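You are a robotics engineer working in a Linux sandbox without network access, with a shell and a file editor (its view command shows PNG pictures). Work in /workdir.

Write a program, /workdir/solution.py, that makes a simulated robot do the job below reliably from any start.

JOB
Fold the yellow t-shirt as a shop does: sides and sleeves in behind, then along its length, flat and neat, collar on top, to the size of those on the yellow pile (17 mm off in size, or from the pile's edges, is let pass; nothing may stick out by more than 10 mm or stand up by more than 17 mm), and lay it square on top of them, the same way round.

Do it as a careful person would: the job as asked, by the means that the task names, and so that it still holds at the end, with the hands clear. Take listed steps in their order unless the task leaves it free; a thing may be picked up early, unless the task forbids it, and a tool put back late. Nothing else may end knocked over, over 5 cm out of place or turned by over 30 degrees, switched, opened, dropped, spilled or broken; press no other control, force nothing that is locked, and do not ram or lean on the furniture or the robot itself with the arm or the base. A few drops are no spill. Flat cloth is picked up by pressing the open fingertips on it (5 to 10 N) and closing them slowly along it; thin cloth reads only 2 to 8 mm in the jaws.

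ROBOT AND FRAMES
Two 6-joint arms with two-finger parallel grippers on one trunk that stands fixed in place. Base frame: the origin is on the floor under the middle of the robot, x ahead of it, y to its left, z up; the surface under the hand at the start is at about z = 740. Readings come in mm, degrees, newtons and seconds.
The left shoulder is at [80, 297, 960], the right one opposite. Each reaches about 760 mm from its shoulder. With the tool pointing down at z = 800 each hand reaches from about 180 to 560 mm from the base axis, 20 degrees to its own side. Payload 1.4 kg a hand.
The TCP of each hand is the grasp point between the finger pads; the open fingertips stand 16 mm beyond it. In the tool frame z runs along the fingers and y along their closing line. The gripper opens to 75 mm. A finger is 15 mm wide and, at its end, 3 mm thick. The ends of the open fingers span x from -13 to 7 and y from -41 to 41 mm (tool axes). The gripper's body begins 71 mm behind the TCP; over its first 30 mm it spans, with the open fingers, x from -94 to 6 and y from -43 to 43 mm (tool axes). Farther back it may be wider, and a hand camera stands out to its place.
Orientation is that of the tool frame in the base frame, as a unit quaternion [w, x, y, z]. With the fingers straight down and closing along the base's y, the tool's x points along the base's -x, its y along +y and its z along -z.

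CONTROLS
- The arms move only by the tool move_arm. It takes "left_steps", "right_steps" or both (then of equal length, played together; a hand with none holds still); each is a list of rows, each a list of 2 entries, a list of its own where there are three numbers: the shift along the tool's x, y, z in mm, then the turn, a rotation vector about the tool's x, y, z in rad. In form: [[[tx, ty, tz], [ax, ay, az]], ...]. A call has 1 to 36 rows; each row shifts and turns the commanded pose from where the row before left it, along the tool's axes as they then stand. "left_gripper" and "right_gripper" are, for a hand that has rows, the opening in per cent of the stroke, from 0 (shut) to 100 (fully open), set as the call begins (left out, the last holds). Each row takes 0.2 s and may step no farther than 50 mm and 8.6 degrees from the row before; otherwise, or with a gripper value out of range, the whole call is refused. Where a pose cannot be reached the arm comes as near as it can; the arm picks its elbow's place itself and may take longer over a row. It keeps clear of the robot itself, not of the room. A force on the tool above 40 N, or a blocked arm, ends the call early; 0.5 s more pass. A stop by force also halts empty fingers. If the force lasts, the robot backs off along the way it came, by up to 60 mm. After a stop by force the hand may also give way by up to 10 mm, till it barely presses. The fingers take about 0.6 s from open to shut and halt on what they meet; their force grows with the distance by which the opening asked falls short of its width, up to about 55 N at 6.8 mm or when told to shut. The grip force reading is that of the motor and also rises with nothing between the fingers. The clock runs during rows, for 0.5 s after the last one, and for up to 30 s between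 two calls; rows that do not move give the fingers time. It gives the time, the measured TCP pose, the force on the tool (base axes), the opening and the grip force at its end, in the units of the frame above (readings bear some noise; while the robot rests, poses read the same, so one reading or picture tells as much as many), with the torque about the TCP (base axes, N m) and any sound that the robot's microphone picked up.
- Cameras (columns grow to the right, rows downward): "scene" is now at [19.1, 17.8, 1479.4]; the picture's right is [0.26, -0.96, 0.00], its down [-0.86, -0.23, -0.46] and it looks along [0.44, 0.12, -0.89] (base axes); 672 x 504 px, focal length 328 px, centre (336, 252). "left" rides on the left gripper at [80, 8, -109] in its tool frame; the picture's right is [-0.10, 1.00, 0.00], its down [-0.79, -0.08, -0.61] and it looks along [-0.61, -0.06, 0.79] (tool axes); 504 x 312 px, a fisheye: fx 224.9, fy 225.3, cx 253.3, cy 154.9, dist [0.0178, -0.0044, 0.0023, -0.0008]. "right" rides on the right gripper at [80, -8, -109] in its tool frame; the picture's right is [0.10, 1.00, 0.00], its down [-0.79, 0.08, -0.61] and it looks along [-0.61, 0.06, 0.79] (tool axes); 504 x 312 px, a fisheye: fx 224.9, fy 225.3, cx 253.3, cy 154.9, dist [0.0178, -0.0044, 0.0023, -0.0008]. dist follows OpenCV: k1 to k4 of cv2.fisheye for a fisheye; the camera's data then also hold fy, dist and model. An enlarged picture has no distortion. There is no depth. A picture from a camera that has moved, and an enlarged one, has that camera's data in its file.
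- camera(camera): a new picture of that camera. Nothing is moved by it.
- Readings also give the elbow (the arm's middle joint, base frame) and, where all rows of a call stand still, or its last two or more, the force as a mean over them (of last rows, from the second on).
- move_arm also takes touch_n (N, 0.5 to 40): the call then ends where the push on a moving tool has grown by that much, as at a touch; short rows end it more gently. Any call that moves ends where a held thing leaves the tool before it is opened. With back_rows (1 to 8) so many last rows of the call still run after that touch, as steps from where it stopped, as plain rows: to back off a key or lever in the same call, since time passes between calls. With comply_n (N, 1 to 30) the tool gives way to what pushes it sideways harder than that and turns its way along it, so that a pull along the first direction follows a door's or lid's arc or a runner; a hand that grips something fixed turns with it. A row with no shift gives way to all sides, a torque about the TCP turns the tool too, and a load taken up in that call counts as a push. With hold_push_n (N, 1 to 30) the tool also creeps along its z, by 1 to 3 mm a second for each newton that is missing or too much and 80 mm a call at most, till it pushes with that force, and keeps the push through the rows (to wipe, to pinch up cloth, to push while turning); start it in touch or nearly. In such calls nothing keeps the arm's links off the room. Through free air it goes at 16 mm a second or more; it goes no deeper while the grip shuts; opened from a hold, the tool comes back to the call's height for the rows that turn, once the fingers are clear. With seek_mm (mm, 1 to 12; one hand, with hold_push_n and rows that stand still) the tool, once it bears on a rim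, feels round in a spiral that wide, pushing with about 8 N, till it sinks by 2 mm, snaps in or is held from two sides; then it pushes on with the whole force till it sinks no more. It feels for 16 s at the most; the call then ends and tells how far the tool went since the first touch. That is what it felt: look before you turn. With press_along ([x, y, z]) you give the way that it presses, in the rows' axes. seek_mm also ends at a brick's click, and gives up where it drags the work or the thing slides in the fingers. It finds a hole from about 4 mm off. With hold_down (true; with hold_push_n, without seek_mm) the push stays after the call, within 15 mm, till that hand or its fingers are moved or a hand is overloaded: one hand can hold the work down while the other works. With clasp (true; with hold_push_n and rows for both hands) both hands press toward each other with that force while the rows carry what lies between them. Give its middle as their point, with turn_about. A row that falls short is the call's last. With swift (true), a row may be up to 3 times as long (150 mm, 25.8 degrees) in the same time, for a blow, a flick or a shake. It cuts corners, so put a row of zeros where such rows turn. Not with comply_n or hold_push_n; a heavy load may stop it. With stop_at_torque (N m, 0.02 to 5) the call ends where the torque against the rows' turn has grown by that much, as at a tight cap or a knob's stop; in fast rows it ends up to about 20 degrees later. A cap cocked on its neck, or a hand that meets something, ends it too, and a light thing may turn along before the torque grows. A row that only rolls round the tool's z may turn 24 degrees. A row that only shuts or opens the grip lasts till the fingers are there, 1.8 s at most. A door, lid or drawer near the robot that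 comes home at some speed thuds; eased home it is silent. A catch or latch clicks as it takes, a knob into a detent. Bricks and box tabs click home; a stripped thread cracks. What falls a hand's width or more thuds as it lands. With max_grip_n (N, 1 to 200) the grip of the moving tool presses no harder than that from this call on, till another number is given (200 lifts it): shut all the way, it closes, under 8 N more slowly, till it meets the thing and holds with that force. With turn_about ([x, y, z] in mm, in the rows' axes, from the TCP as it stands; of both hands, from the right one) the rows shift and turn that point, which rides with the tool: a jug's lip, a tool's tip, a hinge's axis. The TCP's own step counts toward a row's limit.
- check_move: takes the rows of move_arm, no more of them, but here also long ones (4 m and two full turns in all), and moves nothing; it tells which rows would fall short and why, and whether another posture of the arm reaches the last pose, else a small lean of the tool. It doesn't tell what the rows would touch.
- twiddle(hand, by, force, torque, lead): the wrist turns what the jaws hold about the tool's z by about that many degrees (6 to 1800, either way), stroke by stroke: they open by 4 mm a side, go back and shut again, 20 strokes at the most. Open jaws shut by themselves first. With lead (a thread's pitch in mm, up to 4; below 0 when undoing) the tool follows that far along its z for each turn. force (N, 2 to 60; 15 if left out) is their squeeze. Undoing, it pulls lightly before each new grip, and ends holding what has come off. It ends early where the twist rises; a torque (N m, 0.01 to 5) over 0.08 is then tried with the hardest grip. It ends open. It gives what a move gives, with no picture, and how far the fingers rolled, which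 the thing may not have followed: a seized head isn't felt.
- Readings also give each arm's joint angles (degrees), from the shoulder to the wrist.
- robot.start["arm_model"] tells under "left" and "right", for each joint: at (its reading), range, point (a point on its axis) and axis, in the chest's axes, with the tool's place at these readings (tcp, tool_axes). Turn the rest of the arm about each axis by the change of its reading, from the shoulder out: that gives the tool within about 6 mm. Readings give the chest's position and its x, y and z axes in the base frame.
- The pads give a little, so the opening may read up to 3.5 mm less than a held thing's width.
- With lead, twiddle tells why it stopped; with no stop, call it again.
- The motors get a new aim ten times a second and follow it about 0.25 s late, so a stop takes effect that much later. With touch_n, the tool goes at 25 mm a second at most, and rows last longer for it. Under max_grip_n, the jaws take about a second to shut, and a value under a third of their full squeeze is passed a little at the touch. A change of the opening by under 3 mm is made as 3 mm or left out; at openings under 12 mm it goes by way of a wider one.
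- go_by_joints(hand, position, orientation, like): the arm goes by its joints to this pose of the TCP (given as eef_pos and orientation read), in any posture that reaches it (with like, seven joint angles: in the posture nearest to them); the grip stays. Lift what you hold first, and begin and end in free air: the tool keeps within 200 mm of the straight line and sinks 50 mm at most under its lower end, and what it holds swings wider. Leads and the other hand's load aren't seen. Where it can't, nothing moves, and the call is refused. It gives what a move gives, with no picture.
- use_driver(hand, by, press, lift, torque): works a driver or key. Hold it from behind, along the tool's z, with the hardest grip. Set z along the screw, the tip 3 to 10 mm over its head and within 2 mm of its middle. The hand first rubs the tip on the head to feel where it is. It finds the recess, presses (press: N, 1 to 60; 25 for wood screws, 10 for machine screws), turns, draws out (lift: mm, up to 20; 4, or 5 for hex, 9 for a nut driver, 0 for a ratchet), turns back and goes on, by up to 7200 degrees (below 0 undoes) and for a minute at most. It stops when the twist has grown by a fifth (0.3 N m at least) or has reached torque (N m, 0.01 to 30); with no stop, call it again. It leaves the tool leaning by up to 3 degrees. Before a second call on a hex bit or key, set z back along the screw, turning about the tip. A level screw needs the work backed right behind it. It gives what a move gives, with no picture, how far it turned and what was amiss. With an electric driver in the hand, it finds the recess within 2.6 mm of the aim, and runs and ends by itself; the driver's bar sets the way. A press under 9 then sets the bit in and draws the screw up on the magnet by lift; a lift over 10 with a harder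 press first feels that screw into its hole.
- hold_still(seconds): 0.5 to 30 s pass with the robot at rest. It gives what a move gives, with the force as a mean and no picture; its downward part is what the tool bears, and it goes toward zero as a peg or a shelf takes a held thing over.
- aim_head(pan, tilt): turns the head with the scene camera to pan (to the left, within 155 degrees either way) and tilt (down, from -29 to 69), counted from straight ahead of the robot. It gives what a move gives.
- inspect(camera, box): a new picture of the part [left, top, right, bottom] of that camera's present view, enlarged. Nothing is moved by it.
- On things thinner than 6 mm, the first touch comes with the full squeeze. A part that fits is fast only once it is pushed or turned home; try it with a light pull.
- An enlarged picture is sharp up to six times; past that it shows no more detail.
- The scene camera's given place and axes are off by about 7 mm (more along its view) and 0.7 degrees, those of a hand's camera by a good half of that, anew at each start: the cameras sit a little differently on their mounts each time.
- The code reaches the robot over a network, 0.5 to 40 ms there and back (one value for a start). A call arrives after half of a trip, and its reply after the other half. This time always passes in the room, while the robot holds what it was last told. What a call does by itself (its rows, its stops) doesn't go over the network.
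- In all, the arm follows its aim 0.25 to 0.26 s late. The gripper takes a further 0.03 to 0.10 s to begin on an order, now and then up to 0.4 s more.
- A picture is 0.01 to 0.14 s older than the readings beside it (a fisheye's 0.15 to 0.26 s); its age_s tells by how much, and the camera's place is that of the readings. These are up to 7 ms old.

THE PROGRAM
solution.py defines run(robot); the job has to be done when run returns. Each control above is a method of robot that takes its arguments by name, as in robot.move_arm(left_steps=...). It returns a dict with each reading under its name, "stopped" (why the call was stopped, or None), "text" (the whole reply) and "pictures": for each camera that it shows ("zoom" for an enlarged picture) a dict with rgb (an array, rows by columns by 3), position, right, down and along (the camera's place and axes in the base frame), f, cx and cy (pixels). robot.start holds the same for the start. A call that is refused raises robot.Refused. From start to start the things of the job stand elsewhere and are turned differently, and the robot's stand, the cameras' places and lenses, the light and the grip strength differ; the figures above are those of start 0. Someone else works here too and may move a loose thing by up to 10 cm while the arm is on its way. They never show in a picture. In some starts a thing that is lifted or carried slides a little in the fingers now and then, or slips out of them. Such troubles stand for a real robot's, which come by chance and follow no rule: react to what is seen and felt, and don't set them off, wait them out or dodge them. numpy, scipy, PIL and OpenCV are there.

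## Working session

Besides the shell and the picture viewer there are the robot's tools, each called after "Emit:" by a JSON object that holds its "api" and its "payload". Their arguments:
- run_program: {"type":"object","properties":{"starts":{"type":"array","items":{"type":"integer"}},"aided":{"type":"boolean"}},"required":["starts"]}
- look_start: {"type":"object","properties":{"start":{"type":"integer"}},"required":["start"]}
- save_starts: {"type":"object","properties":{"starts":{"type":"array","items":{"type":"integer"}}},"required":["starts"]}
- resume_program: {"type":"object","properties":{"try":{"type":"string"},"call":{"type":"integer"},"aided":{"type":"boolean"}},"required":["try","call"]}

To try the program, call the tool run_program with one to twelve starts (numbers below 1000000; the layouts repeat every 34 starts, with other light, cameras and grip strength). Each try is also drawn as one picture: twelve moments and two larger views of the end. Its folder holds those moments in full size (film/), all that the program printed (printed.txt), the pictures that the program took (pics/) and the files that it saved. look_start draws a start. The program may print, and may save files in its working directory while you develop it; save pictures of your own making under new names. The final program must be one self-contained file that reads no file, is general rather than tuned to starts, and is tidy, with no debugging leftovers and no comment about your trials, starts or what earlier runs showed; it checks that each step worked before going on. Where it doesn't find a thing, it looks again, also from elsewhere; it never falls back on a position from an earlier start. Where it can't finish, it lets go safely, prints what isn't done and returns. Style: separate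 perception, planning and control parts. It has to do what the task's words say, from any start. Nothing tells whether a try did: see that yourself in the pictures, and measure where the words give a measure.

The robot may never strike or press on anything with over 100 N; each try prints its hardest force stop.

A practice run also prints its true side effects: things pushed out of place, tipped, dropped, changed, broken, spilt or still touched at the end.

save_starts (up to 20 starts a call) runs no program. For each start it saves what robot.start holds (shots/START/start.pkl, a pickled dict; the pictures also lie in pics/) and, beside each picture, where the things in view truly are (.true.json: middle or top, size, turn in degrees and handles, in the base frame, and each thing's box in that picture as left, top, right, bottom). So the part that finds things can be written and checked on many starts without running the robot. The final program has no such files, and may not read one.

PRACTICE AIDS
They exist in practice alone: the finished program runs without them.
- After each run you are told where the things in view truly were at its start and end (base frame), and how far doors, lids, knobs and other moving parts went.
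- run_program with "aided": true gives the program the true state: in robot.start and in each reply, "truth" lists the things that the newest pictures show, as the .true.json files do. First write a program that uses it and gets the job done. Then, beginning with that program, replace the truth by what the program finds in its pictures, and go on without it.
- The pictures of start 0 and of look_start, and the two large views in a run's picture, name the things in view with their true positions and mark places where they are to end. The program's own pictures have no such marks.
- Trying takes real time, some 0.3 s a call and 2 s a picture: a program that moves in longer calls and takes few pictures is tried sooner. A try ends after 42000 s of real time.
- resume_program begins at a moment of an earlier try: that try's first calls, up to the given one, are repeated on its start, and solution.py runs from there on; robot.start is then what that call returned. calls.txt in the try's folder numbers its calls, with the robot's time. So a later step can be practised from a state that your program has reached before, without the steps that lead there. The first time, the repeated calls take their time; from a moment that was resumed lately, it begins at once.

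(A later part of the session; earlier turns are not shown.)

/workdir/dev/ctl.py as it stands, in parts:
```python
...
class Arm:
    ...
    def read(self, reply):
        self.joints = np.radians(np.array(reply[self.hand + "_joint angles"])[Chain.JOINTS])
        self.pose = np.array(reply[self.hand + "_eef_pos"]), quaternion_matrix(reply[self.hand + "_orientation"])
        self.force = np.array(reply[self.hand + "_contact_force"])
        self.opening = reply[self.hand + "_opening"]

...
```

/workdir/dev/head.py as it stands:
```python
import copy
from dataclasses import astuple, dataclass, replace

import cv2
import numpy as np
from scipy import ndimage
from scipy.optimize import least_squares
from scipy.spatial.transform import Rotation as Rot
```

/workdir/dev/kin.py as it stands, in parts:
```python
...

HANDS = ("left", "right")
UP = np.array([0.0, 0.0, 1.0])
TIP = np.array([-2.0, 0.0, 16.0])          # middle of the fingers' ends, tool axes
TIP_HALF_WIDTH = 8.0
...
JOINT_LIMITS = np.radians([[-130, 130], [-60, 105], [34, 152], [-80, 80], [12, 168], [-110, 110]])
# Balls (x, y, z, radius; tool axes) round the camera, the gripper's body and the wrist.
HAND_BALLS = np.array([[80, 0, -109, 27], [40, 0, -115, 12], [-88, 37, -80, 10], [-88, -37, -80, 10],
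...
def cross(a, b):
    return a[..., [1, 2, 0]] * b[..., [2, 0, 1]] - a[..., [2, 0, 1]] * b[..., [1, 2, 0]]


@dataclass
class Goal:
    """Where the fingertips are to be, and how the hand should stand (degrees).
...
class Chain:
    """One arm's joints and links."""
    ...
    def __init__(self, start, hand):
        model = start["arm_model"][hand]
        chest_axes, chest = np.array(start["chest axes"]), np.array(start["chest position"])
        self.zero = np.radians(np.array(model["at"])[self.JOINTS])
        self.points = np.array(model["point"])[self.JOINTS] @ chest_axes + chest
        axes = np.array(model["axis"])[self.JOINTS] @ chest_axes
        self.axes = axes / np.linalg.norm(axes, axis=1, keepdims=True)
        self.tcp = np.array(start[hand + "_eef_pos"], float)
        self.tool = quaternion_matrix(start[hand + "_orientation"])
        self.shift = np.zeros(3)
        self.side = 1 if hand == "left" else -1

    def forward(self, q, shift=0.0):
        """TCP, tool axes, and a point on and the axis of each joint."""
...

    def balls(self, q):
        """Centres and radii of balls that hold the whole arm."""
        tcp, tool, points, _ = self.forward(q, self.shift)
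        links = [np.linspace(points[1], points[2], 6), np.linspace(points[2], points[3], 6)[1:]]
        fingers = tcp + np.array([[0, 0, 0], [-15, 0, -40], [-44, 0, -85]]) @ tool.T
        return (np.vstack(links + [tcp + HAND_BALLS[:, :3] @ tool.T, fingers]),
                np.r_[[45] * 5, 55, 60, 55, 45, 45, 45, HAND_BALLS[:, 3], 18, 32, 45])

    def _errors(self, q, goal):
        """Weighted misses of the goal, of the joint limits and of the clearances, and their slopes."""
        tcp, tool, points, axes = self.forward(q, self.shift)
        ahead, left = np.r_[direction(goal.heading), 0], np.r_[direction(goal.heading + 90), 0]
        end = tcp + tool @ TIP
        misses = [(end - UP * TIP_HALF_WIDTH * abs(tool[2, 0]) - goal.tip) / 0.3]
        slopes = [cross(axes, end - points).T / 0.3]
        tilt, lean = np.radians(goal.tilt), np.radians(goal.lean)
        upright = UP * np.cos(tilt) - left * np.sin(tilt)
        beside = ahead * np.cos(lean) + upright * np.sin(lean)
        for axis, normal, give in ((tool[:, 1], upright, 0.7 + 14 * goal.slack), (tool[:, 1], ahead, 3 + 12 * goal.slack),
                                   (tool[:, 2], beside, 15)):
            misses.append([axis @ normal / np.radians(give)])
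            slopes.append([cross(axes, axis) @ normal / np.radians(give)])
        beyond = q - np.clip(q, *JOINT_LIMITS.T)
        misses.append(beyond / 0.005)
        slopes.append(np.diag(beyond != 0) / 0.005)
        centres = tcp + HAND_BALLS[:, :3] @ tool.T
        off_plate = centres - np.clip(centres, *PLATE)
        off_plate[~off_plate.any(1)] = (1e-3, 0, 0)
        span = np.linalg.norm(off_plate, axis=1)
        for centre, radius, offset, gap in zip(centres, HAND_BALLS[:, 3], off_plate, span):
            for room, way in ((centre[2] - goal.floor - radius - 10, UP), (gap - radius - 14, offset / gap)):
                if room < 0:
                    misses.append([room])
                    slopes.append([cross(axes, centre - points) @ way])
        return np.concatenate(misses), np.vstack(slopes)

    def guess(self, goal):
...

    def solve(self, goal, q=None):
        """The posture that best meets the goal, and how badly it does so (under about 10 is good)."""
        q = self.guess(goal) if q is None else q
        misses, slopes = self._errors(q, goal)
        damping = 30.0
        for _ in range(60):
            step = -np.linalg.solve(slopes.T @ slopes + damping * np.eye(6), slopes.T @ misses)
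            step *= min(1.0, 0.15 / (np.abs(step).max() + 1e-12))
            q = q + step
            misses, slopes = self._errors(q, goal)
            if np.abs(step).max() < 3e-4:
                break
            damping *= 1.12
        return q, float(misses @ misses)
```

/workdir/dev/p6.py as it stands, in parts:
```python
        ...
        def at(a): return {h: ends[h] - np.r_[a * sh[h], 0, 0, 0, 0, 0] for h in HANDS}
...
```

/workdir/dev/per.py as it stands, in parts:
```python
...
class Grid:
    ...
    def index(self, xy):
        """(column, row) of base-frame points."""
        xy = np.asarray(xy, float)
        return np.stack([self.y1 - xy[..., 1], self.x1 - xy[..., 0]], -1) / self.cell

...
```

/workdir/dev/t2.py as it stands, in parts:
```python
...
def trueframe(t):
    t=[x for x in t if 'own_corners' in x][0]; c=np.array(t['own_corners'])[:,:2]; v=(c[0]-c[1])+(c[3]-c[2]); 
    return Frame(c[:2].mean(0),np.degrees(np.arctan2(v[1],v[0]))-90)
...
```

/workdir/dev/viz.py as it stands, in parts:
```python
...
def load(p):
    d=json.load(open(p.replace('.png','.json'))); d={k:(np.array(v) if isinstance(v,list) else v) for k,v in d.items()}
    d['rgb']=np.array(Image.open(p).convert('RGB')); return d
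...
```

View /tmp/a.png

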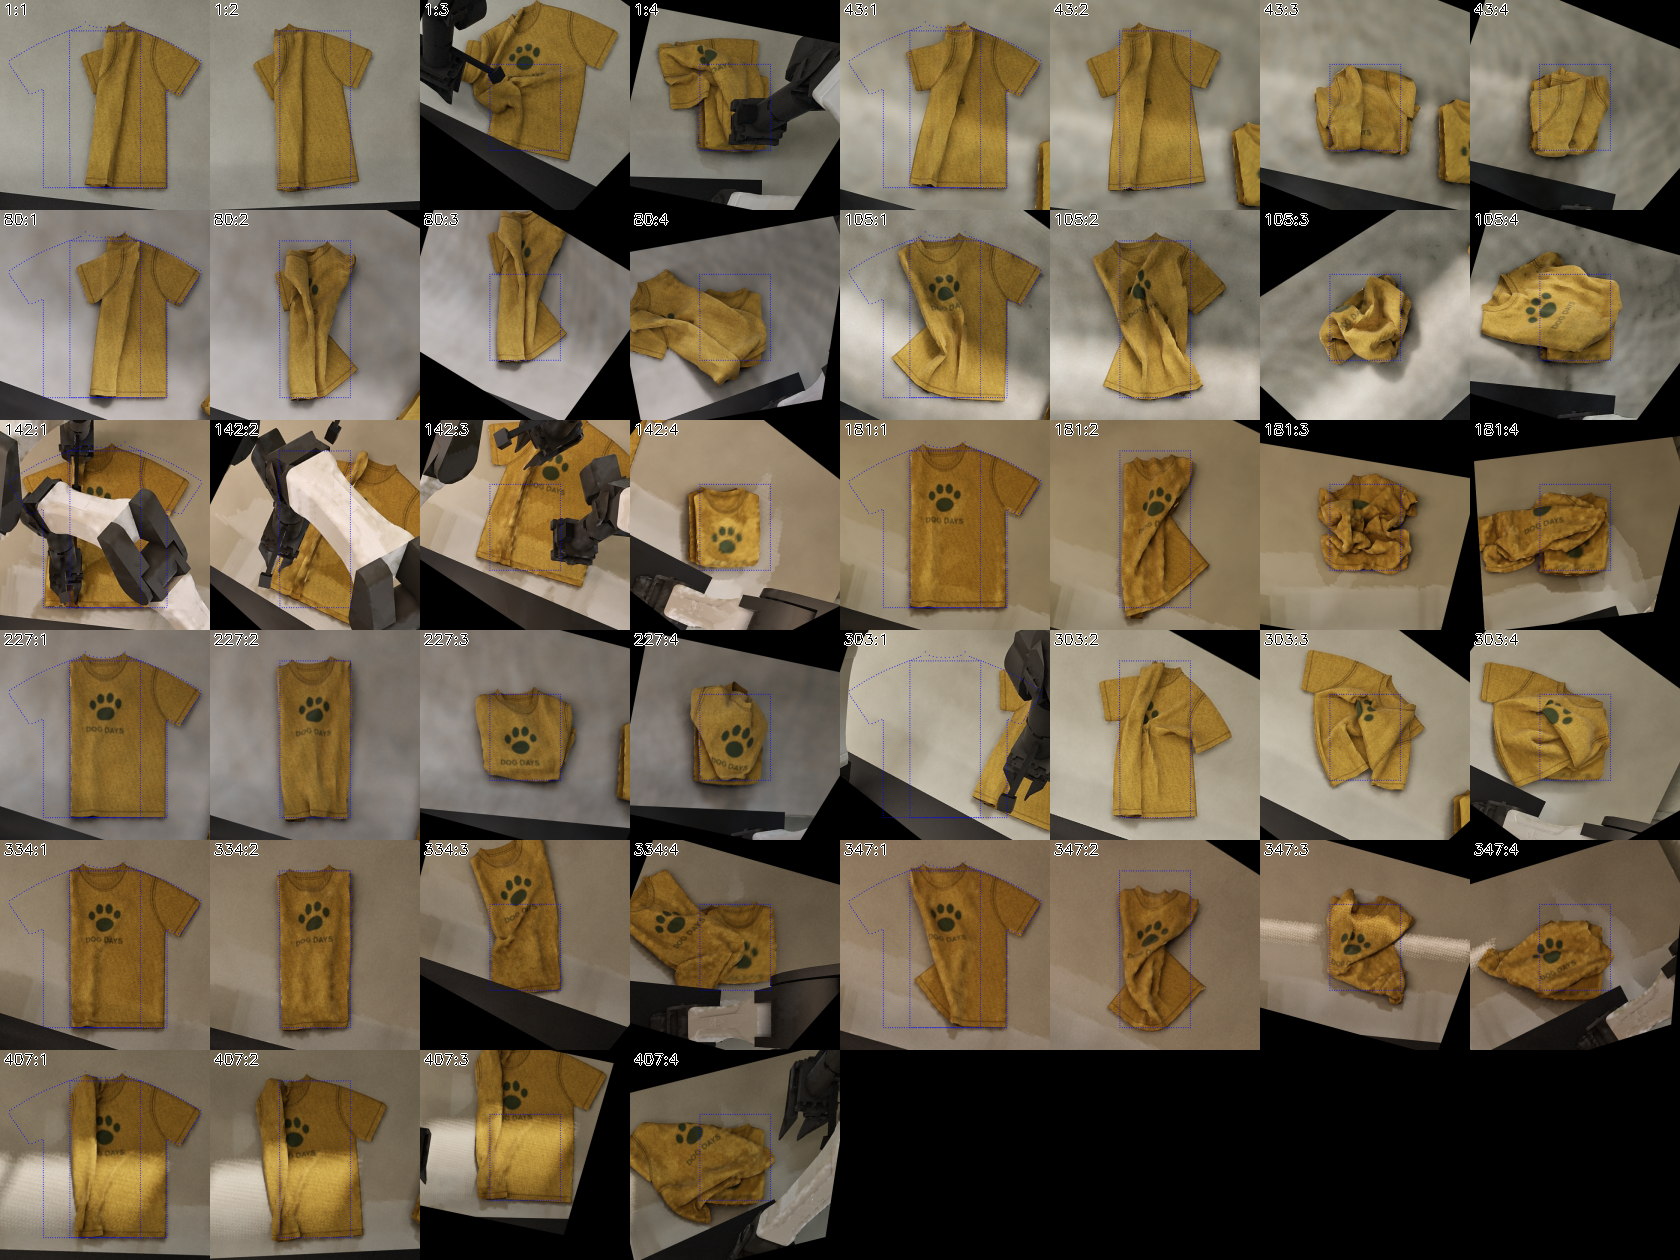

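```bash
cd /workdir/dev; cat fit6.py t7.py; which gcc cc clang g++; python3 -c "import numba" ; cat > t9.py <<'E'
import json,numpy as np
for s in range(34):
    T=json.load(open(f'/workdir/shots/{s}/pics/000_scene.true.json'))['things']
    P=[t for t in T if t['name'].startswith('folded')]
    sh=[t for t in T if 'own_corners' in t][0]; c=np.array(sh['own_corners'])[:,:2]; hem=(c[0]+c[1])/2; n=np.array(sh['neck'][:2])-hem
    out=f"{s:2d} hem {hem.round()} th {np.degrees(np.arctan2(n[1],n[0])):5.0f}"
    if P:
        p=max(P,key=lambda t:t['centre'][2]); a=np.radians(p['yaw']+90); u=np.array([np.cos(a),np.sin(a)]); v=np.array([-u[1],u[0]]); C=np.array(p['centre'][:2])
        d=lambda q,b:np.linalg.norm(q-np.array([60,b]))
        out+=f" pile {C} dir {p['yaw']+90:5.0f}  L: nearleft {d(C-100*u+80*v,300):.0f} farleft {d(C+100*u+80*v,300):.0f} | R: nearright {d(C-100*u-80*v,-300):.0f} farright {d(C+100*u-80*v,-300):.0f} farleft {d(C+100*u+80*v,-300):.0f} n={len(P)}"
    print(out)
E
python3 t9.py
```

```text
exec(open('t2.py').read().split("if __name__")[0]+open('kin.py').read())
B,FREE=pickle.load(open('coll.pkl','rb'))
def frames(f):
    tcp,tool,p,a=f; O=[];M=[]
    for i,x in ((1,p[2]-p[1]),(2,p[3]-p[2]),(3,p[4]-p[3])):
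        x=x/np.linalg.norm(x); y=a[1]; O.append(p[i]); M.append(np.c_[x,y,np.cross(x,y)])
    return np.array(O+[tcp]),np.array(M+[tool])
D={h:[np.array(z) for z in zip(*[frames(b[h]) for b in B+FREE])] for h in HANDS}; n=len(B)
# link, x, y, z, r
init=np.array([[0,x,0,0,50] for x in (0,66,132,198,264)]+[[1,x,0,z,55] for x,z in ((0,0),(50,25),(100,30),(150,20),(200,10),(252,0))]+[[2,42,0,0,50],[2,84,0,0,45]]+
 [[3,80,0,-109,30],[3,40,0,-115,20],[3,-80,30,-85,20],[3,-5,30,-85,20],[3,-44,0,-140,45],[3,0,15,0,15],[3,-15,20,-40,22],[3,-44,0,-85,40]],float)
L=init[:,0].astype(int); pair=init[:,2]!=0
def cents(P,h):
    P=np.vstack([P,P[pair]*(1,-1,1,1)]); l=np.r_[L,L[pair]]
    O,M=D[h]; return O[:,l]+np.einsum('nkij,kj->nki',M[:,l],P[:,:3]),P[:,3]
free=np.ones((len(init),4),bool); free[~pair,1]=False
def gap(x,soft=3,who=False):
    P=init[:,1:].copy(); P[free]=x
    (a,r),(b,_)=cents(P,'left'),cents(P,'right')
    d=(np.linalg.norm(a[:,:,None]-b[:,None],axis=3)-r[:,None]-r[None]).reshape(len(a),-1); m=d.min(1)
    if who: return d.argmin(1)//len(r),d.argmin(1)%len(r)
    return m-soft*np.log(np.exp(-(d-m[:,None])/soft).sum(1)) if soft else m
x0=init[:,1:][free]
def res(x,soft):
    g=gap(x,soft); return np.r_[g[:n],np.minimum(g[n:],0),(x-x0)*.15]
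x=x0
for soft in (3,1): x=least_squares(res,x,args=(soft,),loss='soft_l1',f_scale=6,max_nfev=25).x
g=gap(x,0); print(np.percentile(g[:n],[0,1,5,25,50,75,95,99,100]),np.percentile(g[n:],[0,1,5]))
P=init[:,1:].copy(); P[free]=x; cnt=np.bincount(np.concatenate([w[:n] for w in gap(x,who=True)]))
for l,p,c in zip(L,P,cnt): print(l,p.round(),c)
exec(open('t2.py').read().split("if __name__")[0]+open('kin.py').read())
st=pickle.load(open('../shots/0/start.pkl','rb'))
C={h:Chain(st,h) for h in HANDS}
def clear(qs):
    (a,ra),(b,rb)=[C[h].balls(qs[h]) for h in HANDS]
    return (np.linalg.norm(a[:,None]-b[None],axis=2)-ra[:,None]-rb[None]).min()
def fold(F,s,far):
    near='left' if far=='right' else 'right'
    P=lambda u,v,z:np.r_[F.at(u,v),740+z]
    G=[{far:Goal(P(400,94*s,0),F.angle,25),near:Goal(P(16,94*s,0),F.angle,-10)},
       {far:Goal(P(392,(94-175)*s,170),F.angle,35,slack=1),near:Goal(P(16,(94-100)*s,95),F.angle,-10,slack=1)}]
    out=[];q={h:None for h in HANDS}
    for g in G:
        m=0
        for h in HANDS:
            q[h],c=C[h].solve(g[h],q[h]); m=max(m,c)
        out.append((m,clear(q)))
    return out
if __name__=='__main__':
  for s in range(34):
    F=trueframe(json.load(open(f'../shots/{s}/pics/000_scene.true.json'))['things'])
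    txt=f'{s:2d} {F.origin.round()} {F.angle:4.0f} '
    for side in (1,-1):
        for far in HANDS:
            o=fold(F,side,far); txt+=f'| {"LR"[side<0]}{far[0]} {o[0][0]:4.0f} {o[1][0]:4.0f} c{min(o[0][1],o[1][1]):4.0f} '
    print(txt)
 0 hem [256. 179.] th    -4 pile [ 367. -370.] dir    20  L: nearleft 656 farleft 674 | R: nearright 300 farright 442 farleft 376 n=2
 1 hem [214.  -6.] th    11 pile [ 373. -417.] dir     1  L: nearleft 673 farleft 757 | R: nearright 292 farright 458 farleft 413 n=2
 2 hem [304.  53.] th    13 pile [ 404. -302.] dir   -13  L: nearleft 567 farleft 714 | R: nearright 236 farright 436 farleft 463 n=2
 3 hem [247. -66.] th    11 pile [ 370. -378.] dir     6  L: nearleft 642 farleft 712 | R: nearright 276 farright 443 farleft 401 n=2
 4 hem [221.  38.] th     7 pile [ 422. -376.] dir    16  L: nearleft 672 farleft 719 | R: nearright 340 farright 496 farleft 437 n=2
 5 hem [ 232. -121.] th    18 pile [ 370. -526.] dir   -18  L: nearleft 758 farleft 891 | R: nearright 331 farright 506 farleft 466 n=2
 6 hem [235. -17.] th     8 pile [ 324. -461.] dir    28  L: nearleft 750 farleft 716 | R: nearright 351 farright 431 farleft 318 n=2
 7 hem [204. -24.] th     4 pile [ 309. -401.] dir   -27  L: nearleft 616 farleft 772 | R: nearright 177 farright 372 farleft 382 n=2
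 8 hem [285.  88.] th     2 pile [ 395. -349.] dir     0  L: nearleft 616 farleft 716 | R: nearright 268 farright 454 farleft 436 n=2
 9 hem [262.  -8.] th    19 pile [ 368. -305.] dir    12  L: nearleft 581 farleft 638 | R: nearright 250 farright 427 farleft 400 n=2
10 hem [213.  87.] th    -3 pile [ 317. -292.] dir    30  L: nearleft 587 farleft 562 | R: nearright 238 farright 384 farleft 329 n=2
11 hem [266. -55.] th    22
12 hem [244.   4.] th    22 pile [ 365. -348.] dir   -20  L: nearleft 589 farleft 742 | R: nearright 204 farright 404 farleft 426 n=2
13 hem [265.  54.] th    27 pile [ 319. -362.] dir    -2  L: nearleft 601 farleft 688 | R: nearright 209 farright 385 farleft 362 n=2
14 hem [256.  59.] th   -12 pile [ 275. -351.] dir     3  L: nearleft 587 farleft 646 | R: nearright 181 farright 343 farleft 313 n=2
15 hem [220.  83.] th    -5 pile [ 363. -464.] dir    18  L: nearleft 742 farleft 756 | R: nearright 357 farright 472 farleft 378 n=2
16 hem [ 279. -114.] th    21 pile [ 479. -476.] dir    14  L: nearleft 783 farleft 837 | R: nearright 440 farright 582 farleft 502 n=1
17 hem [247. -16.] th   -16 pile [ 371. -486.] dir    28  L: nearleft 784 farleft 760 | R: nearright 400 farright 485 farleft 368 n=2
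18 hem [280. 144.] th   -16 pile [ 396. -285.] dir     4  L: nearleft 562 farleft 658 | R: nearright 252 farright 445 farleft 442 n=2
19 hem [262.  -4.] th    -6 pile [ 380. -452.] dir   -28  L: nearleft 689 farleft 854 | R: nearright 262 farright 458 farleft 464 n=2
20 hem [298. -16.] th    14 pile [ 526. -349.] dir   -16  L: nearleft 671 farleft 837 | R: nearright 361 farright 561 farleft 584 n=2
21 hem [246.  -8.] th    -2 pile [ 310. -425.] dir   -20  L: nearleft 642 farleft 778 | R: nearright 210 farright 394 farleft 381 n=2
22 hem [319.  -5.] th    26 pile [ 328. -383.] dir     3  L: nearleft 630 farleft 700 | R: nearright 241 farright 404 farleft 364 n=2
23 hem [218.   8.] th     4 pile [ 363. -329.] dir     2  L: nearleft 588 farleft 677 | R: nearright 235 farright 419 farleft 404 n=2
24 hem [289.  80.] th     9
25 hem [215.   3.] th    -3 pile [ 354. -352.] dir   -14  L: nearleft 591 farleft 726 | R: nearright 207 farright 402 farleft 410 n=2
26 hem [194.  42.] th     0 pile [ 308. -332.] dir    14  L: nearleft 593 farleft 622 | R: nearright 217 farright 374 farleft 333 n=2
27 hem [ 311. -110.] th     6 pile [ 406. -446.] dir     0  L: nearleft 710 farleft 802 | R: nearright 334 farright 500 farleft 451 n=2
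28 hem [ 254. -114.] th    22 pile [ 313. -513.] dir     6  L: nearleft 758 farleft 801 | R: nearright 344 farright 458 farleft 365 n=2
29 hem [220.  90.] th    -5 pile [ 337. -453.] dir    -1  L: nearleft 695 farleft 774 | R: nearright 290 farright 443 farleft 386 n=2
30 hem [280. 112.] th     5 pile [ 484. -344.] dir   -20  L: nearleft 643 farleft 813 | R: nearright 314 farright 514 farleft 545 n=2
31 hem [239. -12.] th     6 pile [ 364. -472.] dir    26  L: nearleft 765 farleft 748 | R: nearright 381 farright 473 farleft 363 n=2
32 hem [288. -22.] th    21 pile [ 452. -307.] dir   -12  L: nearleft 596 farleft 747 | R: nearright 285 farright 485 farleft 509 n=2
33 hem [207. -34.] th     2 pile [ 321. -425.] dir   -24  L: nearleft 644 farleft 792 | R: nearright 209 farright 399 farleft 396 n=2which: no gcc in (/usr/local/sbin:/usr/local/bin:/usr/sbin:/usr/bin:/sbin:/bin)
which: no cc in (/usr/local/sbin:/usr/local/bin:/usr/sbin:/usr/bin:/sbin:/bin)
which: no clang in (/usr/local/sbin:/usr/local/bin:/usr/sbin:/usr/bin:/sbin:/bin)
which: no g++ in (/usr/local/sbin:/usr/local/bin:/usr/sbin:/usr/bin:/sbin:/bin)
Traceback (most recent call last):
  File "<string>", line 1, in <module>
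    import numba
ModuleNotFoundError: No module named 'numba'
```

```bash
cd /workdir/dev; cp kin.py kin0.py; python3 - <<'E'
s=open('kin.py').read()
s=s.replace('''# Balls (x, y, z, radius; tool axes) round the camera''','''# Balls (link, x, y, z, radius) that hold an arm: upper arm, forearm, wrist and hand, each in its own axes.
ARM_BALLS = np.array([[0, 0, 0, 0, 50], [0, 65, 0, 2, 44], [0, 132, 0, 0, 50], [0, 201, 0, 0, 48], [0, 280, 0, 2, 60],
                      [1, 61, 0, 26, 46], [1, 31, 0, 58, 85], [1, 115, 0, 10, 40], [1, 162, 0, 0, 30],
                      [1, 211, 0, 18, 42], [1, 250, 0, -22, 39], [2, 14, 0, -2, 49], [2, 96, 0, 24, 35],
                      [3, 85, 0, -118, 18], [3, 40, 0, -115, 10], [3, -85, 53, -64, 15], [3, -85, -53, -64, 15],
                      [3, -46, 0, -159, 32], [3, -44, 0, -100, 35], [3, -15, 45, -48, 15], [3, -15, -45, -48, 15],
                      [3, -3, 30, 0, 10], [3, -3, -30, 0, 10]])
ARM_GAP = 38.0
# Balls (x, y, z, radius; tool axes) round the camera''')
a=s.index('    def balls(self, q):'); b=s.index('    def _errors(')
s=s[:a]+'''    def balls(self, q):
        """Centres of the ARM_BALLS, as the robot itself reckons them."""
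        tcp, tool, points, axes = self.forward(q - self.offsets)
        along = np.diff(points[1:5], axis=0)
        along /= np.linalg.norm(along, axis=1, keepdims=True)
        frames = np.r_[np.stack([along, np.tile(axes[1], (3, 1)), cross(along, axes[1])], -1), [tool]]
        link = ARM_BALLS[:, 0]
        return np.r_[points[1:4], [tcp]][link] + np.einsum("kij,kj->ki", frames[link], ARM_BALLS[:, 1:4])

'''+s[b:]
s=s.replace('def _errors(self, q, goal):','def _errors(self, q, goal, other):')
s=s.replace('''        return np.concatenate(misses), np.vstack(slopes)
''','''        if other is not None:
            own = self.balls(q)
            gaps = ball_gaps(own, other)
            for i in np.nonzero(gaps.min(1) < ARM_GAP)[0]:
                way = own[i] - other[gaps[i].argmin()]
                moving = np.arange(6) < (2, 3, 4, 6)[ARM_BALLS[i, 0]]
                misses.append([(gaps[i].min() - ARM_GAP) / 2])
                slopes.append([cross(axes, own[i] - points) @ way / np.linalg.norm(way) * moving / 2])
        return np.concatenate(misses), np.vstack(slopes)
''')
s=s.replace('def solve(self, goal, q=None):','def solve(self, goal, q=None, other=None):').replace('self._errors(q, goal)','self._errors(q, goal, other)')
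s=s.replace('"""The posture that best meets the goal, and how badly it does so (under about 10 is good)."""','"""The posture that best meets the goal clear of the other arm\'s balls, and its miss (under 10 is good)."""')
s=s.replace("        self.shift = np.zeros(3)\n","        self.shift, self.offsets = np.zeros(3), np.zeros(6)\n")
s=s.replace('''@dataclass
class Goal''','''def ball_gaps(a, b):
    return np.linalg.norm(a[:, None] - b[None], axis=2) - ARM_BALLS[:, 4, None] - ARM_BALLS[:, 4]


@dataclass
class Goal''')
s+='''

def solve_both(chains, goals, postures):
    """Postures for the hands that have goals, clear of each other; the worst miss; and the gap between the arms."""
    postures, misses = dict(postures), {}
    for hand, goal in goals.items():
        postures[hand], misses[hand] = chains[hand].solve(goal, postures.get(hand))
    for _ in range(4):
        balls = {hand: chains[hand].balls(postures[hand]) for hand in HANDS}
        gap = ball_gaps(*balls.values()).min()
        if gap > ARM_GAP - 4:
            break
        for hand, goal in goals.items():
            free = postures[hand]
            best, misses[hand] = chains[hand].solve(goal, free, balls[OTHER[hand]])
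            postures[hand] = best if len(goals) == 1 or _ > 0 or hand != next(iter(goals)) else (best + free) / 2
            balls[hand] = chains[hand].balls(postures[hand])
    return postures, max(misses.values()), float(ball_gaps(*balls.values()).min())
'''
s=s.replace('HANDS = ("left", "right")\n','HANDS = ("left", "right")\nOTHER = {"left": "right", "right": "left"}\n')
open('kin.py','w').write(s)
E
cat > t10.py <<'E'
exec(open('t2.py').read().split("if __name__")[0]+open('kin.py').read())
st=pickle.load(open('../shots/0/start.pkl','rb'))
C={h:Chain(st,h) for h in HANDS}
if __name__=='__main__':
  B,FREE=pickle.load(open('coll.pkl','rb'))
  for s in range(34):
    F=trueframe(json.load(open(f'../shots/{s}/pics/000_scene.true.json'))['things'])
    txt=f'{s:2d} {F.origin.round()} {F.angle:4.0f} '
    P=lambda u,v,z=0:np.r_[F.at(u,v),740+z]
    for side in (1,-1):
        for hd,ln in ((0,-10),(90,20)):
            g={'left':Goal(P(398,94*side),F.angle,25),'right':Goal(P(20,94*side),F.angle+hd,ln)}
            q,m,gap=solve_both(C,g,{})
            gl,gr=C['left'].goal(q['left'],0),C['right'].goal(q['right'],0)
            txt+=f'| {"LR"[side<0]}{hd:2d} m{m:4.0f} g{gap:3.0f} l{gl.lean:3.0f} r{gr.lean:3.0f} '
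    print(txt)
E
head -12 t2.py; python3 t10.py
```

```text
exec(open('head.py').read()+open('per.py').read())
from viz import load,sheet
import json,pickle
np.set_printoptions(precision=1,suppress=True,linewidth=170)
def trueframe(t):
    t=[x for x in t if 'own_corners' in x][0]; c=np.array(t['own_corners'])[:,:2]; v=(c[0]-c[1])+(c[3]-c[2]); 
    return Frame(c[:2].mean(0),np.degrees(np.arctan2(v[1],v[0]))-90)
if __name__=='__main__':
    G=Grid(); C=[];res=[]
    for s in range(34):
        F=trueframe(json.load(open(f'../shots/{s}/pics/000_scene.true.json'))['things'])
        fld=G.distance(G.fill(F.at(*OUTLINE.T)))
 0 [256. 179.]   -5 | L 0 m 219 g 82 l 35 r-41 | L90 m   2 g 38 l 38 r 41 | R 0 m 122 g 35 l 41 r -8 | R90 m   2 g 38 l 42 r 22 
 1 [214.  -6.]   11 | L 0 m   2 g 38 l 29 r-28 | L90 m  13 g151 l 29 r 45 | R 0 m   4 g 40 l 45 r-14 | R90 m   4 g 78 l 45 r 12 
 2 [304.  53.]   13 | L 0 m   3 g 37 l 41 r  9 | L90 m   1 g 58 l 37 r 23 | R 0 m 258 g 55 l 50 r -3 | R90 m 258 g 92 l 50 r 17 
 3 [247. -66.]   11 | L 0 m   0 g 41 l 35 r-16 | L90 m   0 g 83 l 35 r 15 | R 0 m 518 g 64 l 52 r-12 | R90 m 518 g122 l 52 r 13 
 4 [221.  38.]    7 | L 0 m   9 g 45 l 30 r-23 | L90 m   0 g 57 l 30 r 19 | R 0 m   2 g 38 l 43 r-14 | R90 m   1 g 56 l 43 r 12 
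 5 [ 232. -121.]   17 | L 0 m   1 g 37 l 32 r-25 | L90 m   3 g152 l 32 r 38 | R 0 m 382 g 89 l 50 r-14 | R90 m 382 g152 l 50 r 15 
 6 [235. -17.]    8 | L 0 m   0 g 34 l 33 r-18 | L90 m   0 g 71 l 33 r 16 | R 0 m  86 g 49 l 47 r-11 | R90 m  86 g 91 l 47 r 12 
 7 [204. -24.]    4 | L 0 m   1 g 35 l 32 r-28 | L90 m  25 g 62 l 32 r  9 | R 0 m  44 g 37 l 45 r-23 | R90 m  38 g 74 l 46 r  8 
 8 [285.  88.]    2 | L 0 m  80 g 29 l 46 r  8 | L90 m   1 g 38 l 40 r 29 | R 0 m 131 g 36 l 48 r -0 | R90 m 115 g 42 l 48 r 15 
 9 [262.  -8.]   19 | L 0 m   0 g 58 l 30 r-14 | L90 m   0 g 96 l 30 r 17 | R 0 m  30 g 54 l 45 r -8 | R90 m  30 g109 l 45 r 16 
10 [213.  87.]   -3 | L 0 m  26 g 35 l 31 r-20 | L90 m  14 g 38 l 38 r 21 | R 0 m  55 g 36 l 39 r-24 | R90 m   1 g 41 l 42 r 11 
11 [266. -55.]   22 | L 0 m   0 g 72 l 30 r-14 | L90 m   0 g123 l 30 r 16 | R 0 m  91 g 69 l 46 r -9 | R90 m  91 g131 l 46 r 17 
12 [244.   4.]   22 | L 0 m  14 g 42 l 26 r-23 | L90 m   1 g151 l 26 r 35 | R 0 m   1 g 58 l 43 r -8 | R90 m   1 g103 l 43 r 16 
13 [265.  54.]   27 | L 0 m  96 g 71 l 26 r-19 | L90 m   0 g 94 l 26 r 21 | R 0 m   1 g 73 l 41 r -3 | R90 m   1 g108 l 41 r 18 
14 [256.  59.]  -12 | L 0 m  57 g 35 l 43 r-37 | L90 m  95 g 38 l 44 r 37 | R 0 m 460 g 36 l 51 r-34 | R90 m 500 g 38 l 51 r 21 
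15 [220.  83.]   -5 | L 0 m  34 g 34 l 32 r-16 | L90 m   2 g 38 l 39 r 21 | R 0 m  69 g 36 l 41 r-22 | R90 m   2 g 45 l 44 r 18 
16 [ 279. -114.]   21 | L 0 m   0 g 78 l 35 r -8 | L90 m   0 g116 l 35 r 15 | R 0 m 952 g100 l 55 r-10 | R90 m 952 g166 l 55 r 18 
17 [247. -16.]  -16 | L 0 m  74 g 34 l 46 r-24 | L90 m 748 g 38 l 48 r 37 | R 0 m3118 g 32 l 65 r-16 | R90 m3252 g 51 l 65 r 18 
18 [280. 144.]  -16 | L 0 m 365 g 32 l 46 r 45 | L90 m  19 g 31 l 45 r 45 | R 0 m 623 g 35 l 45 r-22 | R90 m 415 g 38 l 47 r 34 
19 [262.  -4.]   -6 | L 0 m 288 g 34 l 43 r-23 | L90 m  45 g 38 l 44 r 29 | R 0 m1801 g 36 l 60 r -6 | R90 m1700 g 47 l 60 r 10 
20 [298. -16.]   14 | L 0 m   1 g 39 l 38 r -1 | L90 m   1 g 70 l 38 r 18 | R 0 m 819 g 61 l 55 r -7 | R90 m 819 g117 l 55 r 17 
21 [246.  -8.]   -2 | L 0 m  90 g 35 l 41 r -7 | L90 m   1 g 38 l 40 r 20 | R 0 m 707 g 38 l 54 r-10 | R90 m 704 g 63 l 54 r 10 
22 [319.  -5.]   26 | L 0 m   0 g 72 l 33 r  0 | L90 m   0 g107 l 33 r 19 | R 0 m 197 g 85 l 48 r -3 | R90 m 197 g138 l 48 r 19 
23 [218.   8.]    5 | L 0 m   3 g 37 l 30 r-23 | L90 m   0 g 58 l 32 r 17 | R 0 m  19 g 34 l 45 r-17 | R90 m  14 g 62 l 45 r 10 
24 [289.  80.]    9 | L 0 m  30 g 34 l 45 r  8 | L90 m   1 g 49 l 37 r 25 | R 0 m  71 g 39 l 47 r -4 | R90 m  71 g 61 l 47 r 16 
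25 [215.   3.]   -3 | L 0 m  79 g 35 l 35 r-19 | L90 m   0 g 43 l 35 r 16 | R 0 m 107 g 35 l 47 r-23 | R90 m  88 g 53 l 47 r  8 
26 [194.  42.]    0 | L 0 m   4 g 43 l 30 r-29 | L90 m  32 g113 l 30 r 45 | R 0 m  37 g 36 l 39 r-28 | R90 m 202 g 38 l 42 r -5 
27 [ 311. -110.]    6 | L 0 m 137 g 38 l 48 r -5 | L90 m 137 g 58 l 48 r 16 | R 0 m22055 g 91 l 73 r-10 | R90 m22055 g117 l 73 r 16 
28 [ 254. -114.]   22 | L 0 m   0 g 56 l 31 r-19 | L90 m   0 g140 l 31 r 22 | R 0 m 313 g 94 l 49 r-12 | R90 m 313 g160 l 49 r 17 
29 [220.  90.]   -5 | L 0 m  38 g 33 l 31 r-18 | L90 m   3 g 38 l 39 r 22 | R 0 m  76 g 36 l 41 r-22 | R90 m   2 g 44 l 44 r 18 
30 [280. 112.]    5 | L 0 m 177 g 37 l 41 r  3 | L90 m   1 g 43 l 36 r 28 | R 0 m  38 g 36 l 45 r-12 | R90 m  10 g 41 l 45 r 19 
31 [239. -12.]    6 | L 0 m   9 g 36 l 33 r-16 | L90 m   0 g 65 l 34 r 16 | R 0 m 132 g 49 l 48 r-11 | R90 m 132 g 87 l 48 r 12 
32 [288. -22.]   21 | L 0 m   0 g 65 l 32 r -6 | L90 m   0 g103 l 32 r 18 | R 0 m 151 g 72 l 47 r -7 | R90 m 151 g131 l 47 r 18 
33 [207. -34.]    2 | L 0 m   7 g 37 l 32 r-25 | L90 m   1 g 63 l 34 r 15 | R 0 m 122 g 38 l 47 r-23 | R90 m 122 g 80 l 47 r  8 
```

```bash
cd /workdir/runs; grep -E "TRUTH|after|press|shut" -A0 008_start227/log.txt | cut -c1-330; cat 008_start227/printed.txt | head -30; grep -A2 -E "^\[(press|shut)" 008_start227/log.txt | cut -c1-200
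```

```text
  TRUTH {"centre": [449.0, 27.0, 742.0], "corners": [[205.0, 174.0, 742.0], [231.0, -158.0, 742.0], [583.0, -216.0, 743.0], [543.0, 287.0, 743.0]], "top_z": 750.0, "own_corners": [[205.0, 174.0, 742.0], [231.0, -158.0, 742.0], [583.0, -216.0, 743.0], [543.0, 287.0, 743.0]], "lies_open": 1.0, "neck": [651.0, 43.0, 742.0]}
--
[press] t=16.7 real=53 gap=-5
--
[shut] t=22.2 real=234 gap=-6
--
  TRUTH {"centre": [473.0, 83.0, 744.0], "corners": [[218.0, 131.0, 746.0], [296.0, -116.0, 743.0], [653.0, -92.0, 742.0], [616.0, 258.0, 745.0]], "top_z": 759.0, "own_corners": [[232.0, 77.0, 742.0], [296.0, -116.0, 743.0], [653.0, -92.0, 742.0], [580.0, 99.0, 748.0]], "lies_open": 0.79, "neck": [655.0, 175.0, 742.0]}
after1 shift [-5.3  7.3] -1.5 share 1.00 edge [92. 89. 90. 89. 90. 89. 89. 90. 92. 94.]
--
[press] t=49.0 real=605 gap=50
--
[shut] t=50.3 real=690 gap=50
--
  TRUTH {"centre": [476.0, 104.0, 748.0], "corners": [[232.0, 113.0, 751.0], [284.0, -47.0, 746.0], [679.0, 65.0, 762.0], [621.0, 248.0, 749.0]], "top_z": 769.0, "own_corners": [[241.0, 71.0, 742.0], [279.0, 21.0, 743.0], [592.0, 157.0, 745.0], [590.0, 92.0, 741.0]], "lies_open": 0.55, "neck": [660.0, 167.0, 742.0]}
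after2 shift [15.  -7.6] -1.2 left [ 80.  84.  90.  94.  94.  94.  94.  97. 100. 102.] right [-85. -84. -90. -92. -93. -94. -97. -99. -99. -96.] collar 431.0
--
[press] t=74.7 real=1102 gap=48
--
[shut] t=80.2 real=1297 gap=44
--
  TRUTH {"centre": [547.0, 40.0, 884.0], "corners": [[499.0, -69.0, 817.0], [561.0, -72.0, 790.0], [628.0, 136.0, 818.0], [512.0, 128.0, 803.0]], "top_z": 1005.0, "own_corners": [[532.0, 96.0, 791.0], [522.0, -51.0, 805.0], [538.0, -8.0, 784.0], [545.0, 56.0, 819.0]], "lies_open": 0.13, "neck": [566.0, 84.0, 771.0]}
--
  TRUTH {"centre": [399.0, 26.0, 752.0], "corners": [[292.0, 104.0, 752.0], [296.0, -77.0, 758.0], [497.0, -91.0, 753.0], [486.0, 160.0, 755.0]], "top_z": 772.0, "own_corners": [[481.0, 87.0, 746.0], [441.0, -86.0, 744.0], [481.0, -52.0, 743.0], [465.0, 43.0, 751.0]], "lies_open": 0.37, "neck": [520.0, 59.0, 742.0]}
after3 shift [-13.   -9.7] 2.9 left [ 55. 110. 112. 115. 117. 124. 130. 131.] right [ -91.  -99. -111. -122. -132. -124. -125. -121.] collar 249.0
--
[press] t=104.8 real=1639 gap=252
--
[shut] t=105.9 real=1663 gap=251
--
  TRUTH {"centre": [477.0, 33.0, 841.0], "corners": [[403.0, 33.0, 761.0], [506.0, -74.0, 789.0], [535.0, 123.0, 779.0], [502.0, 139.0, 770.0]], "top_z": 1007.0, "own_corners": [[410.0, 25.0, 766.0], [455.0, 18.0, 782.0], [444.0, -30.0, 752.0], [458.0, 46.0, 746.0]], "lies_open": 0.15, "neck": [530.0, 56.0, 742.0]}
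  TRUTH {"centre": [492.0, -304.0, 860.0], "corners": [[401.0, -319.0, 810.0], [516.0, -377.0, 857.0], [593.0, -287.0, 788.0], [455.0, -224.0, 778.0]], "top_z": 1037.0, "own_corners": [[449.0, -245.0, 786.0], [468.0, -291.0, 816.0], [431.0, -284.0, 796.0], [503.0, -262.0, 752.0]], "lies_open": 0.14, "neck": [509.0, -344.0, 742.0
--
  TRUTH {"centre": [406.0, -313.0, 801.0], "corners": [[257.0, -312.0, 788.0], [341.0, -402.0, 791.0], [526.0, -329.0, 786.0], [497.0, -217.0, 783.0]], "top_z": 857.0, "own_corners": [[449.0, -247.0, 784.0], [427.0, -312.0, 801.0], [430.0, -318.0, 783.0], [485.0, -277.0, 747.0]], "lies_open": 0.26, "neck": [526.0, -329.0, 786.0]
[press] t=16.7 real=53 gap=-5
    l tip=[609.  127.5 740. ] e=[ 5.7 -4.7 10. ] h/l/t=3/27/-0 F=[-5.6  1.6  3. ] o=26.2
    r tip=[223.5 109.9 744.4] e=[-0.7  6.3 14.4] h/l/t=4/-26/2 F=[-3.7 -5.2  6.7] o=26.2
[shut] t=22.2 real=234 gap=-6
    l tip=[612.3 125.8 740.1] e=[ 9.1 -6.3 10.1] h/l/t=3/28/-1 F=[-3.3  0.   4.1] o=4.1
    r tip=[223.9 113.  744.7] e=[-0.4  9.3 14.7] h/l/t=4/-27/3 F=[ 1.6 -0.6  6.1] o=3.7
--
[press] t=49.0 real=605 gap=50
    l tip=[663.2  60.4 745.3] e=[15.  -6.9 15.3] h/l/t=9/44/-2 F=[-7.5  2.7  4.4] o=25.8
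    r tip=[280.3 -45.6 737.1] e=[-4.7 -0.9  7.1] h/l/t=17/-12/-0 F=[ 1.8  0.3 11.9] o=25.7
[shut] t=50.3 real=690 gap=50
    l tip=[663.5  59.5 745.8] e=[15.4 -7.7 15.8] h/l/t=8/44/-3 F=[-5.2  0.4  4.5] o=2.2
    r tip=[280.  -45.2 737.2] e=[-5.  -0.5  7.2] h/l/t=17/-12/-0 F=[ 2.5  0.9 12.8] o=1.9
--
[press] t=74.7 real=1102 gap=48
    l tip=[427.1 166.9 742.7] e=[ 2.5 -3.1 13.7] h/l/t=-74/23/0 F=[-2.7  0.4 15.1] o=36.0
    r tip=[463.1  17.  738.1] e=[-5.4 -2.3  9.1] h/l/t=107/22/2 F=[-0.2 -1.2 15. ] o=35.5
[shut] t=80.2 real=1297 gap=44
    l tip=[437.  163.7 742.9] e=[12.4 -6.4 13.9] h/l/t=-74/25/2 F=[-0.5  1.1 14.7] o=4.2
    r tip=[469.2  23.3 737.9] e=[0.7 4.  8.9] h/l/t=107/23/0 F=[-1.1 -1.7 13. ] o=3.6
--
[press] t=104.8 real=1639 gap=252
    r tip=[293.4   8.1 740.7] e=[-3.  -4.2 10.7] h/l/t=96/-2/1 F=[-1.6 -0.1 13. ] o=44.2
[shut] t=105.9 real=1663 gap=251
    r tip=[306.5  12.3 739.3] e=[10.   0.   9.3] h/l/t=96/-1/-3 F=[-0.9 -1.1 12.9] o=2.4
[hang] t=109.2 real=1728 gap=397
```

```bash
cd /workdir/dev; python3 viz.py 008_start227 'pics/*zoom.png' 3 560
```

```text
8
```

View /tmp/a.png

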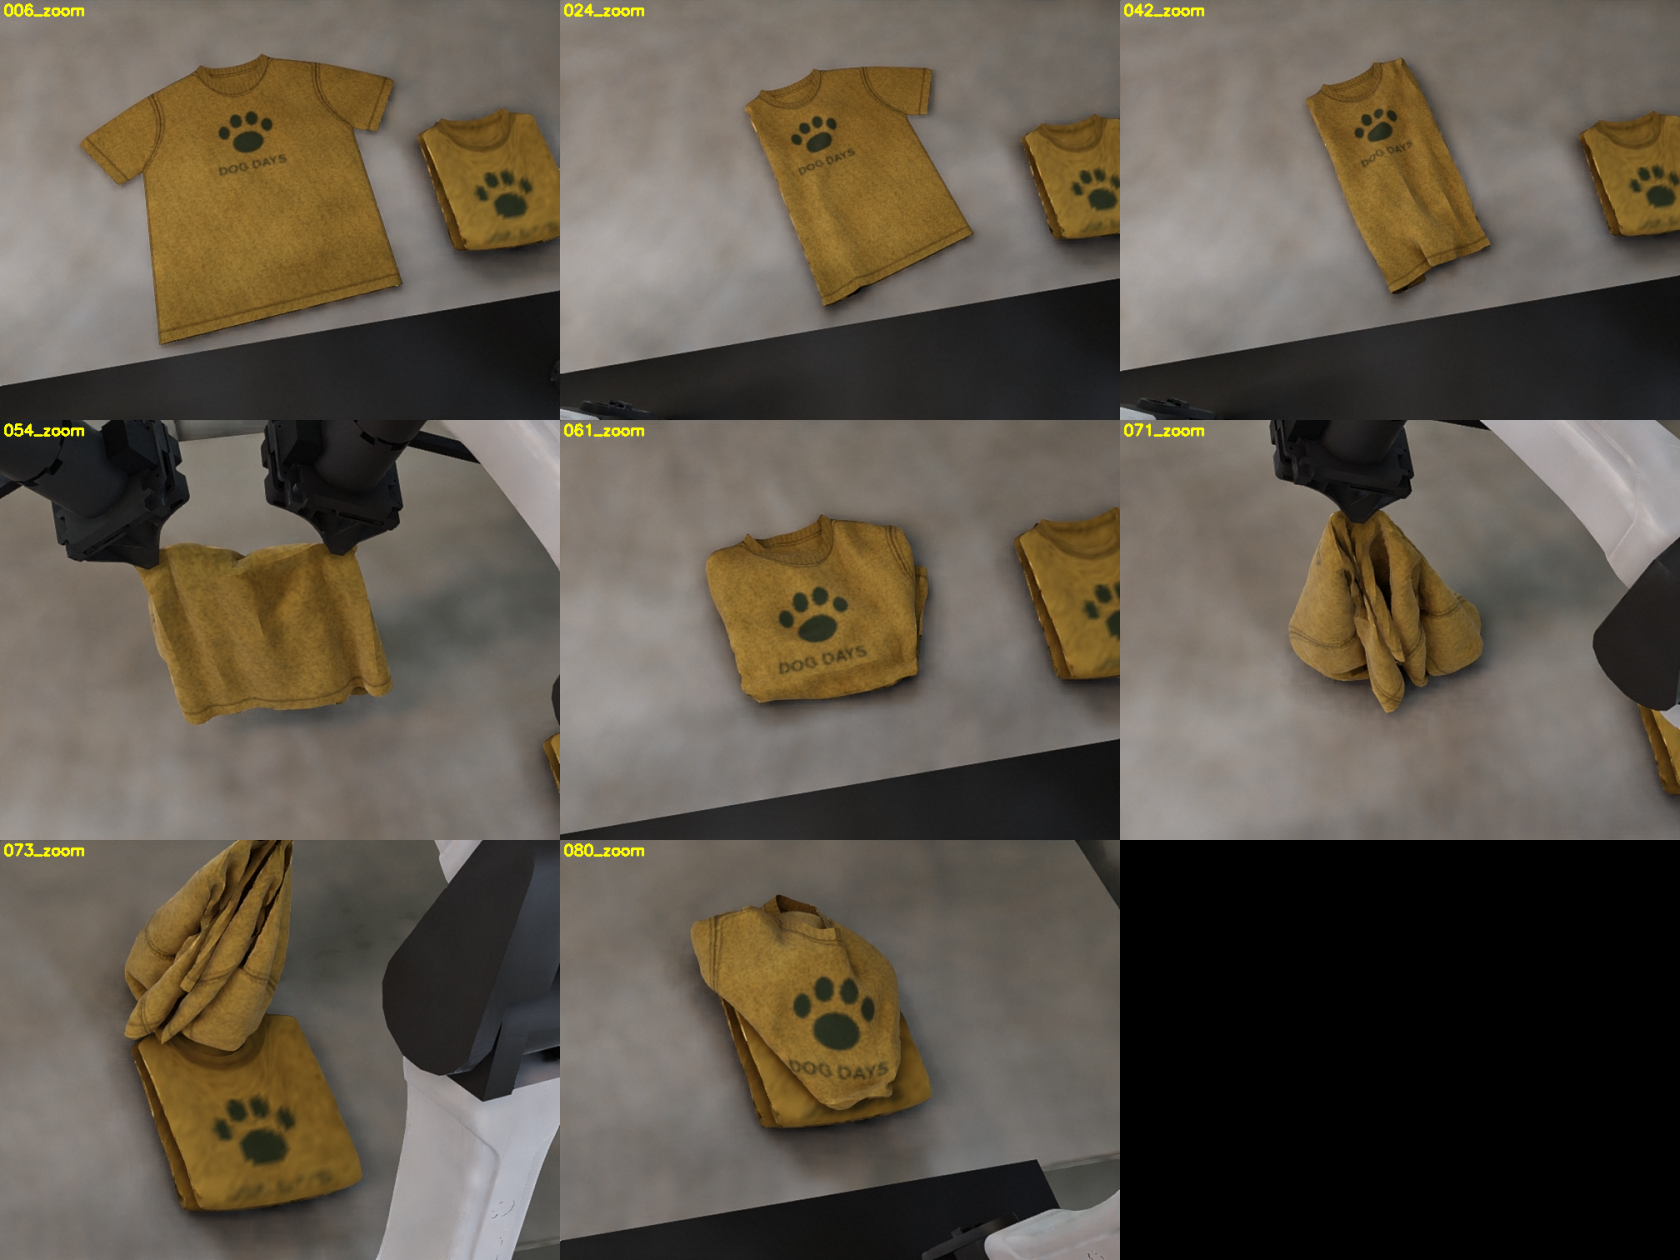

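```bash
cd /workdir/runs; for r in 008_start*; do echo -n "$r: "; python3 - $r <<'E'
import sys,re
L=open(sys.argv[1]+'/log.txt').read().split('\n'); out=[]; k=0
for i,l in enumerate(L):
    if l.startswith('[shut]'):
        k+=1
        if k>2: break
        for j in (1,2):
            m=re.search(r'(\w) tip=.* e=\[(.*?)\] h/l/t=(\S+) F=\[(.*?)\] o=(\S+)',L[i+j])
            if m: out.append(f"{m[1]} ez{m[2].split()[2]} {m[3]} Fz{m[4].split()[2]} o{m[5]}")
print(' | '.join(out))
E
done; cat 008_start227/calls.txt | sed -n 8,20p | cut -c1-260
```

```text
008_start1: l ez13.4 9/25/-0 Fz10.1 o2.8 | r ez13.8 10/-25/2 Fz5.6 o4.2 | l ez253.5 72/15/-9 Fz1.8 o0.0 | r ez146.9 -103/-24/19 Fz0. o0.0
008_start105: l ez20.5 12/31/-2 Fz8.4 o2.8 | r ez15.6 13/-12/2 Fz9. o0.0 | l ez24.1 -11/58/-6 Fz9.5 o0.0 | r ez13.6 25/-11/0 Fz9.6 o2.4
008_start142: l ez17.3 7/28/-1 Fz6.2 o3.0 | r ez19.4 8/-23/3 Fz6.6 o2.4 | l ez140.5 2/59/1 Fz0.6 o0.0 | r ez40. 8/-19/-0 Fz-0.5 o0.0
008_start181: l ez18.8 22/26/-1 Fz10.8 o4.2 | r ez9.5 23/-14/2 Fz5.1 o4.2 | l ez27.5 5/47/-3 Fz8.6 o2.5 | r ez2.9 16/-10/-1 Fz6.2 o0.0
008_start227: l ez10.1 3/28/-1 Fz4.1 o4.1 | r ez14.7 4/-27/3 Fz6.1 o3.7 | l ez15.8 8/44/-3 Fz4.5 o2.2 | r ez7.2 17/-12/-0 Fz12.8 o1.9
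008_start242: 
008_start303: l ez16.8 7/28/-1 Fz5.8 o2.6 | r ez16.9 6/-18/2 Fz6.3 o3.2 | l ez44.8 9/65/2 Fz4.8 o0.0 | r ez172.6 4/-15/-8 Fz1. o0.0
008_start334: l ez13.8 23/27/-2 Fz3.7 o2.7 | r ez14.7 23/-13/1 Fz11. o1.9 | l ez30.5 3/47/-2 Fz8.6 o3.0 | r ez7.2 17/-10/0 Fz9.2 o1.5
008_start347: l ez13. 3/26/-1 Fz4. o4.5 | r ez18.9 3/-33/2 Fz4.6 o0.0 | l ez20.9 -8/49/-4 Fz5.2 o2.2 | r ez7.1 15/-13/1 Fz11.8 o0.0
008_start407: l ez11. 2/27/-1 Fz3. o3.7 | r ez13.8 2/-29/2 Fz4.7 o1.9 | l ez19.7 -29/51/-1 Fz1.1 o0.0 | r ez146.5 -32/-4/8 Fz0.2 o0.0
008_start43: l ez15.7 18/27/-2 Fz5. o3.8 | r ez17.9 18/-17/2 Fz7.1 o2.2 | l ez79.6 13/62/1 Fz-0.7 o0.0 | r ez67.3 13/-8/-0 Fz0.4 o0.0
008_start80: l ez12.9 22/26/-2 Fz5. o3.2 | r ez10.5 6/-29/2 Fz2.8 o3.8 | l ez15.4 -17/50/-3 Fz4.5 o1.9 | r ez3. 20/-10/-0 Fz9. o0.0
8 13.6 s camera
9 15.2 s move_arm
10 15.2 s camera
11 15.3 s camera
12 16.7 s move_arm
13 22.2 s move_arm
14 23.4 s move_arm
15 28.5 s move_arm
16 30.6 s move_arm
17 32.2 s move_arm
18 39.2 s move_arm
19 39.2 s inspect
20 45.7 s move_arm
```

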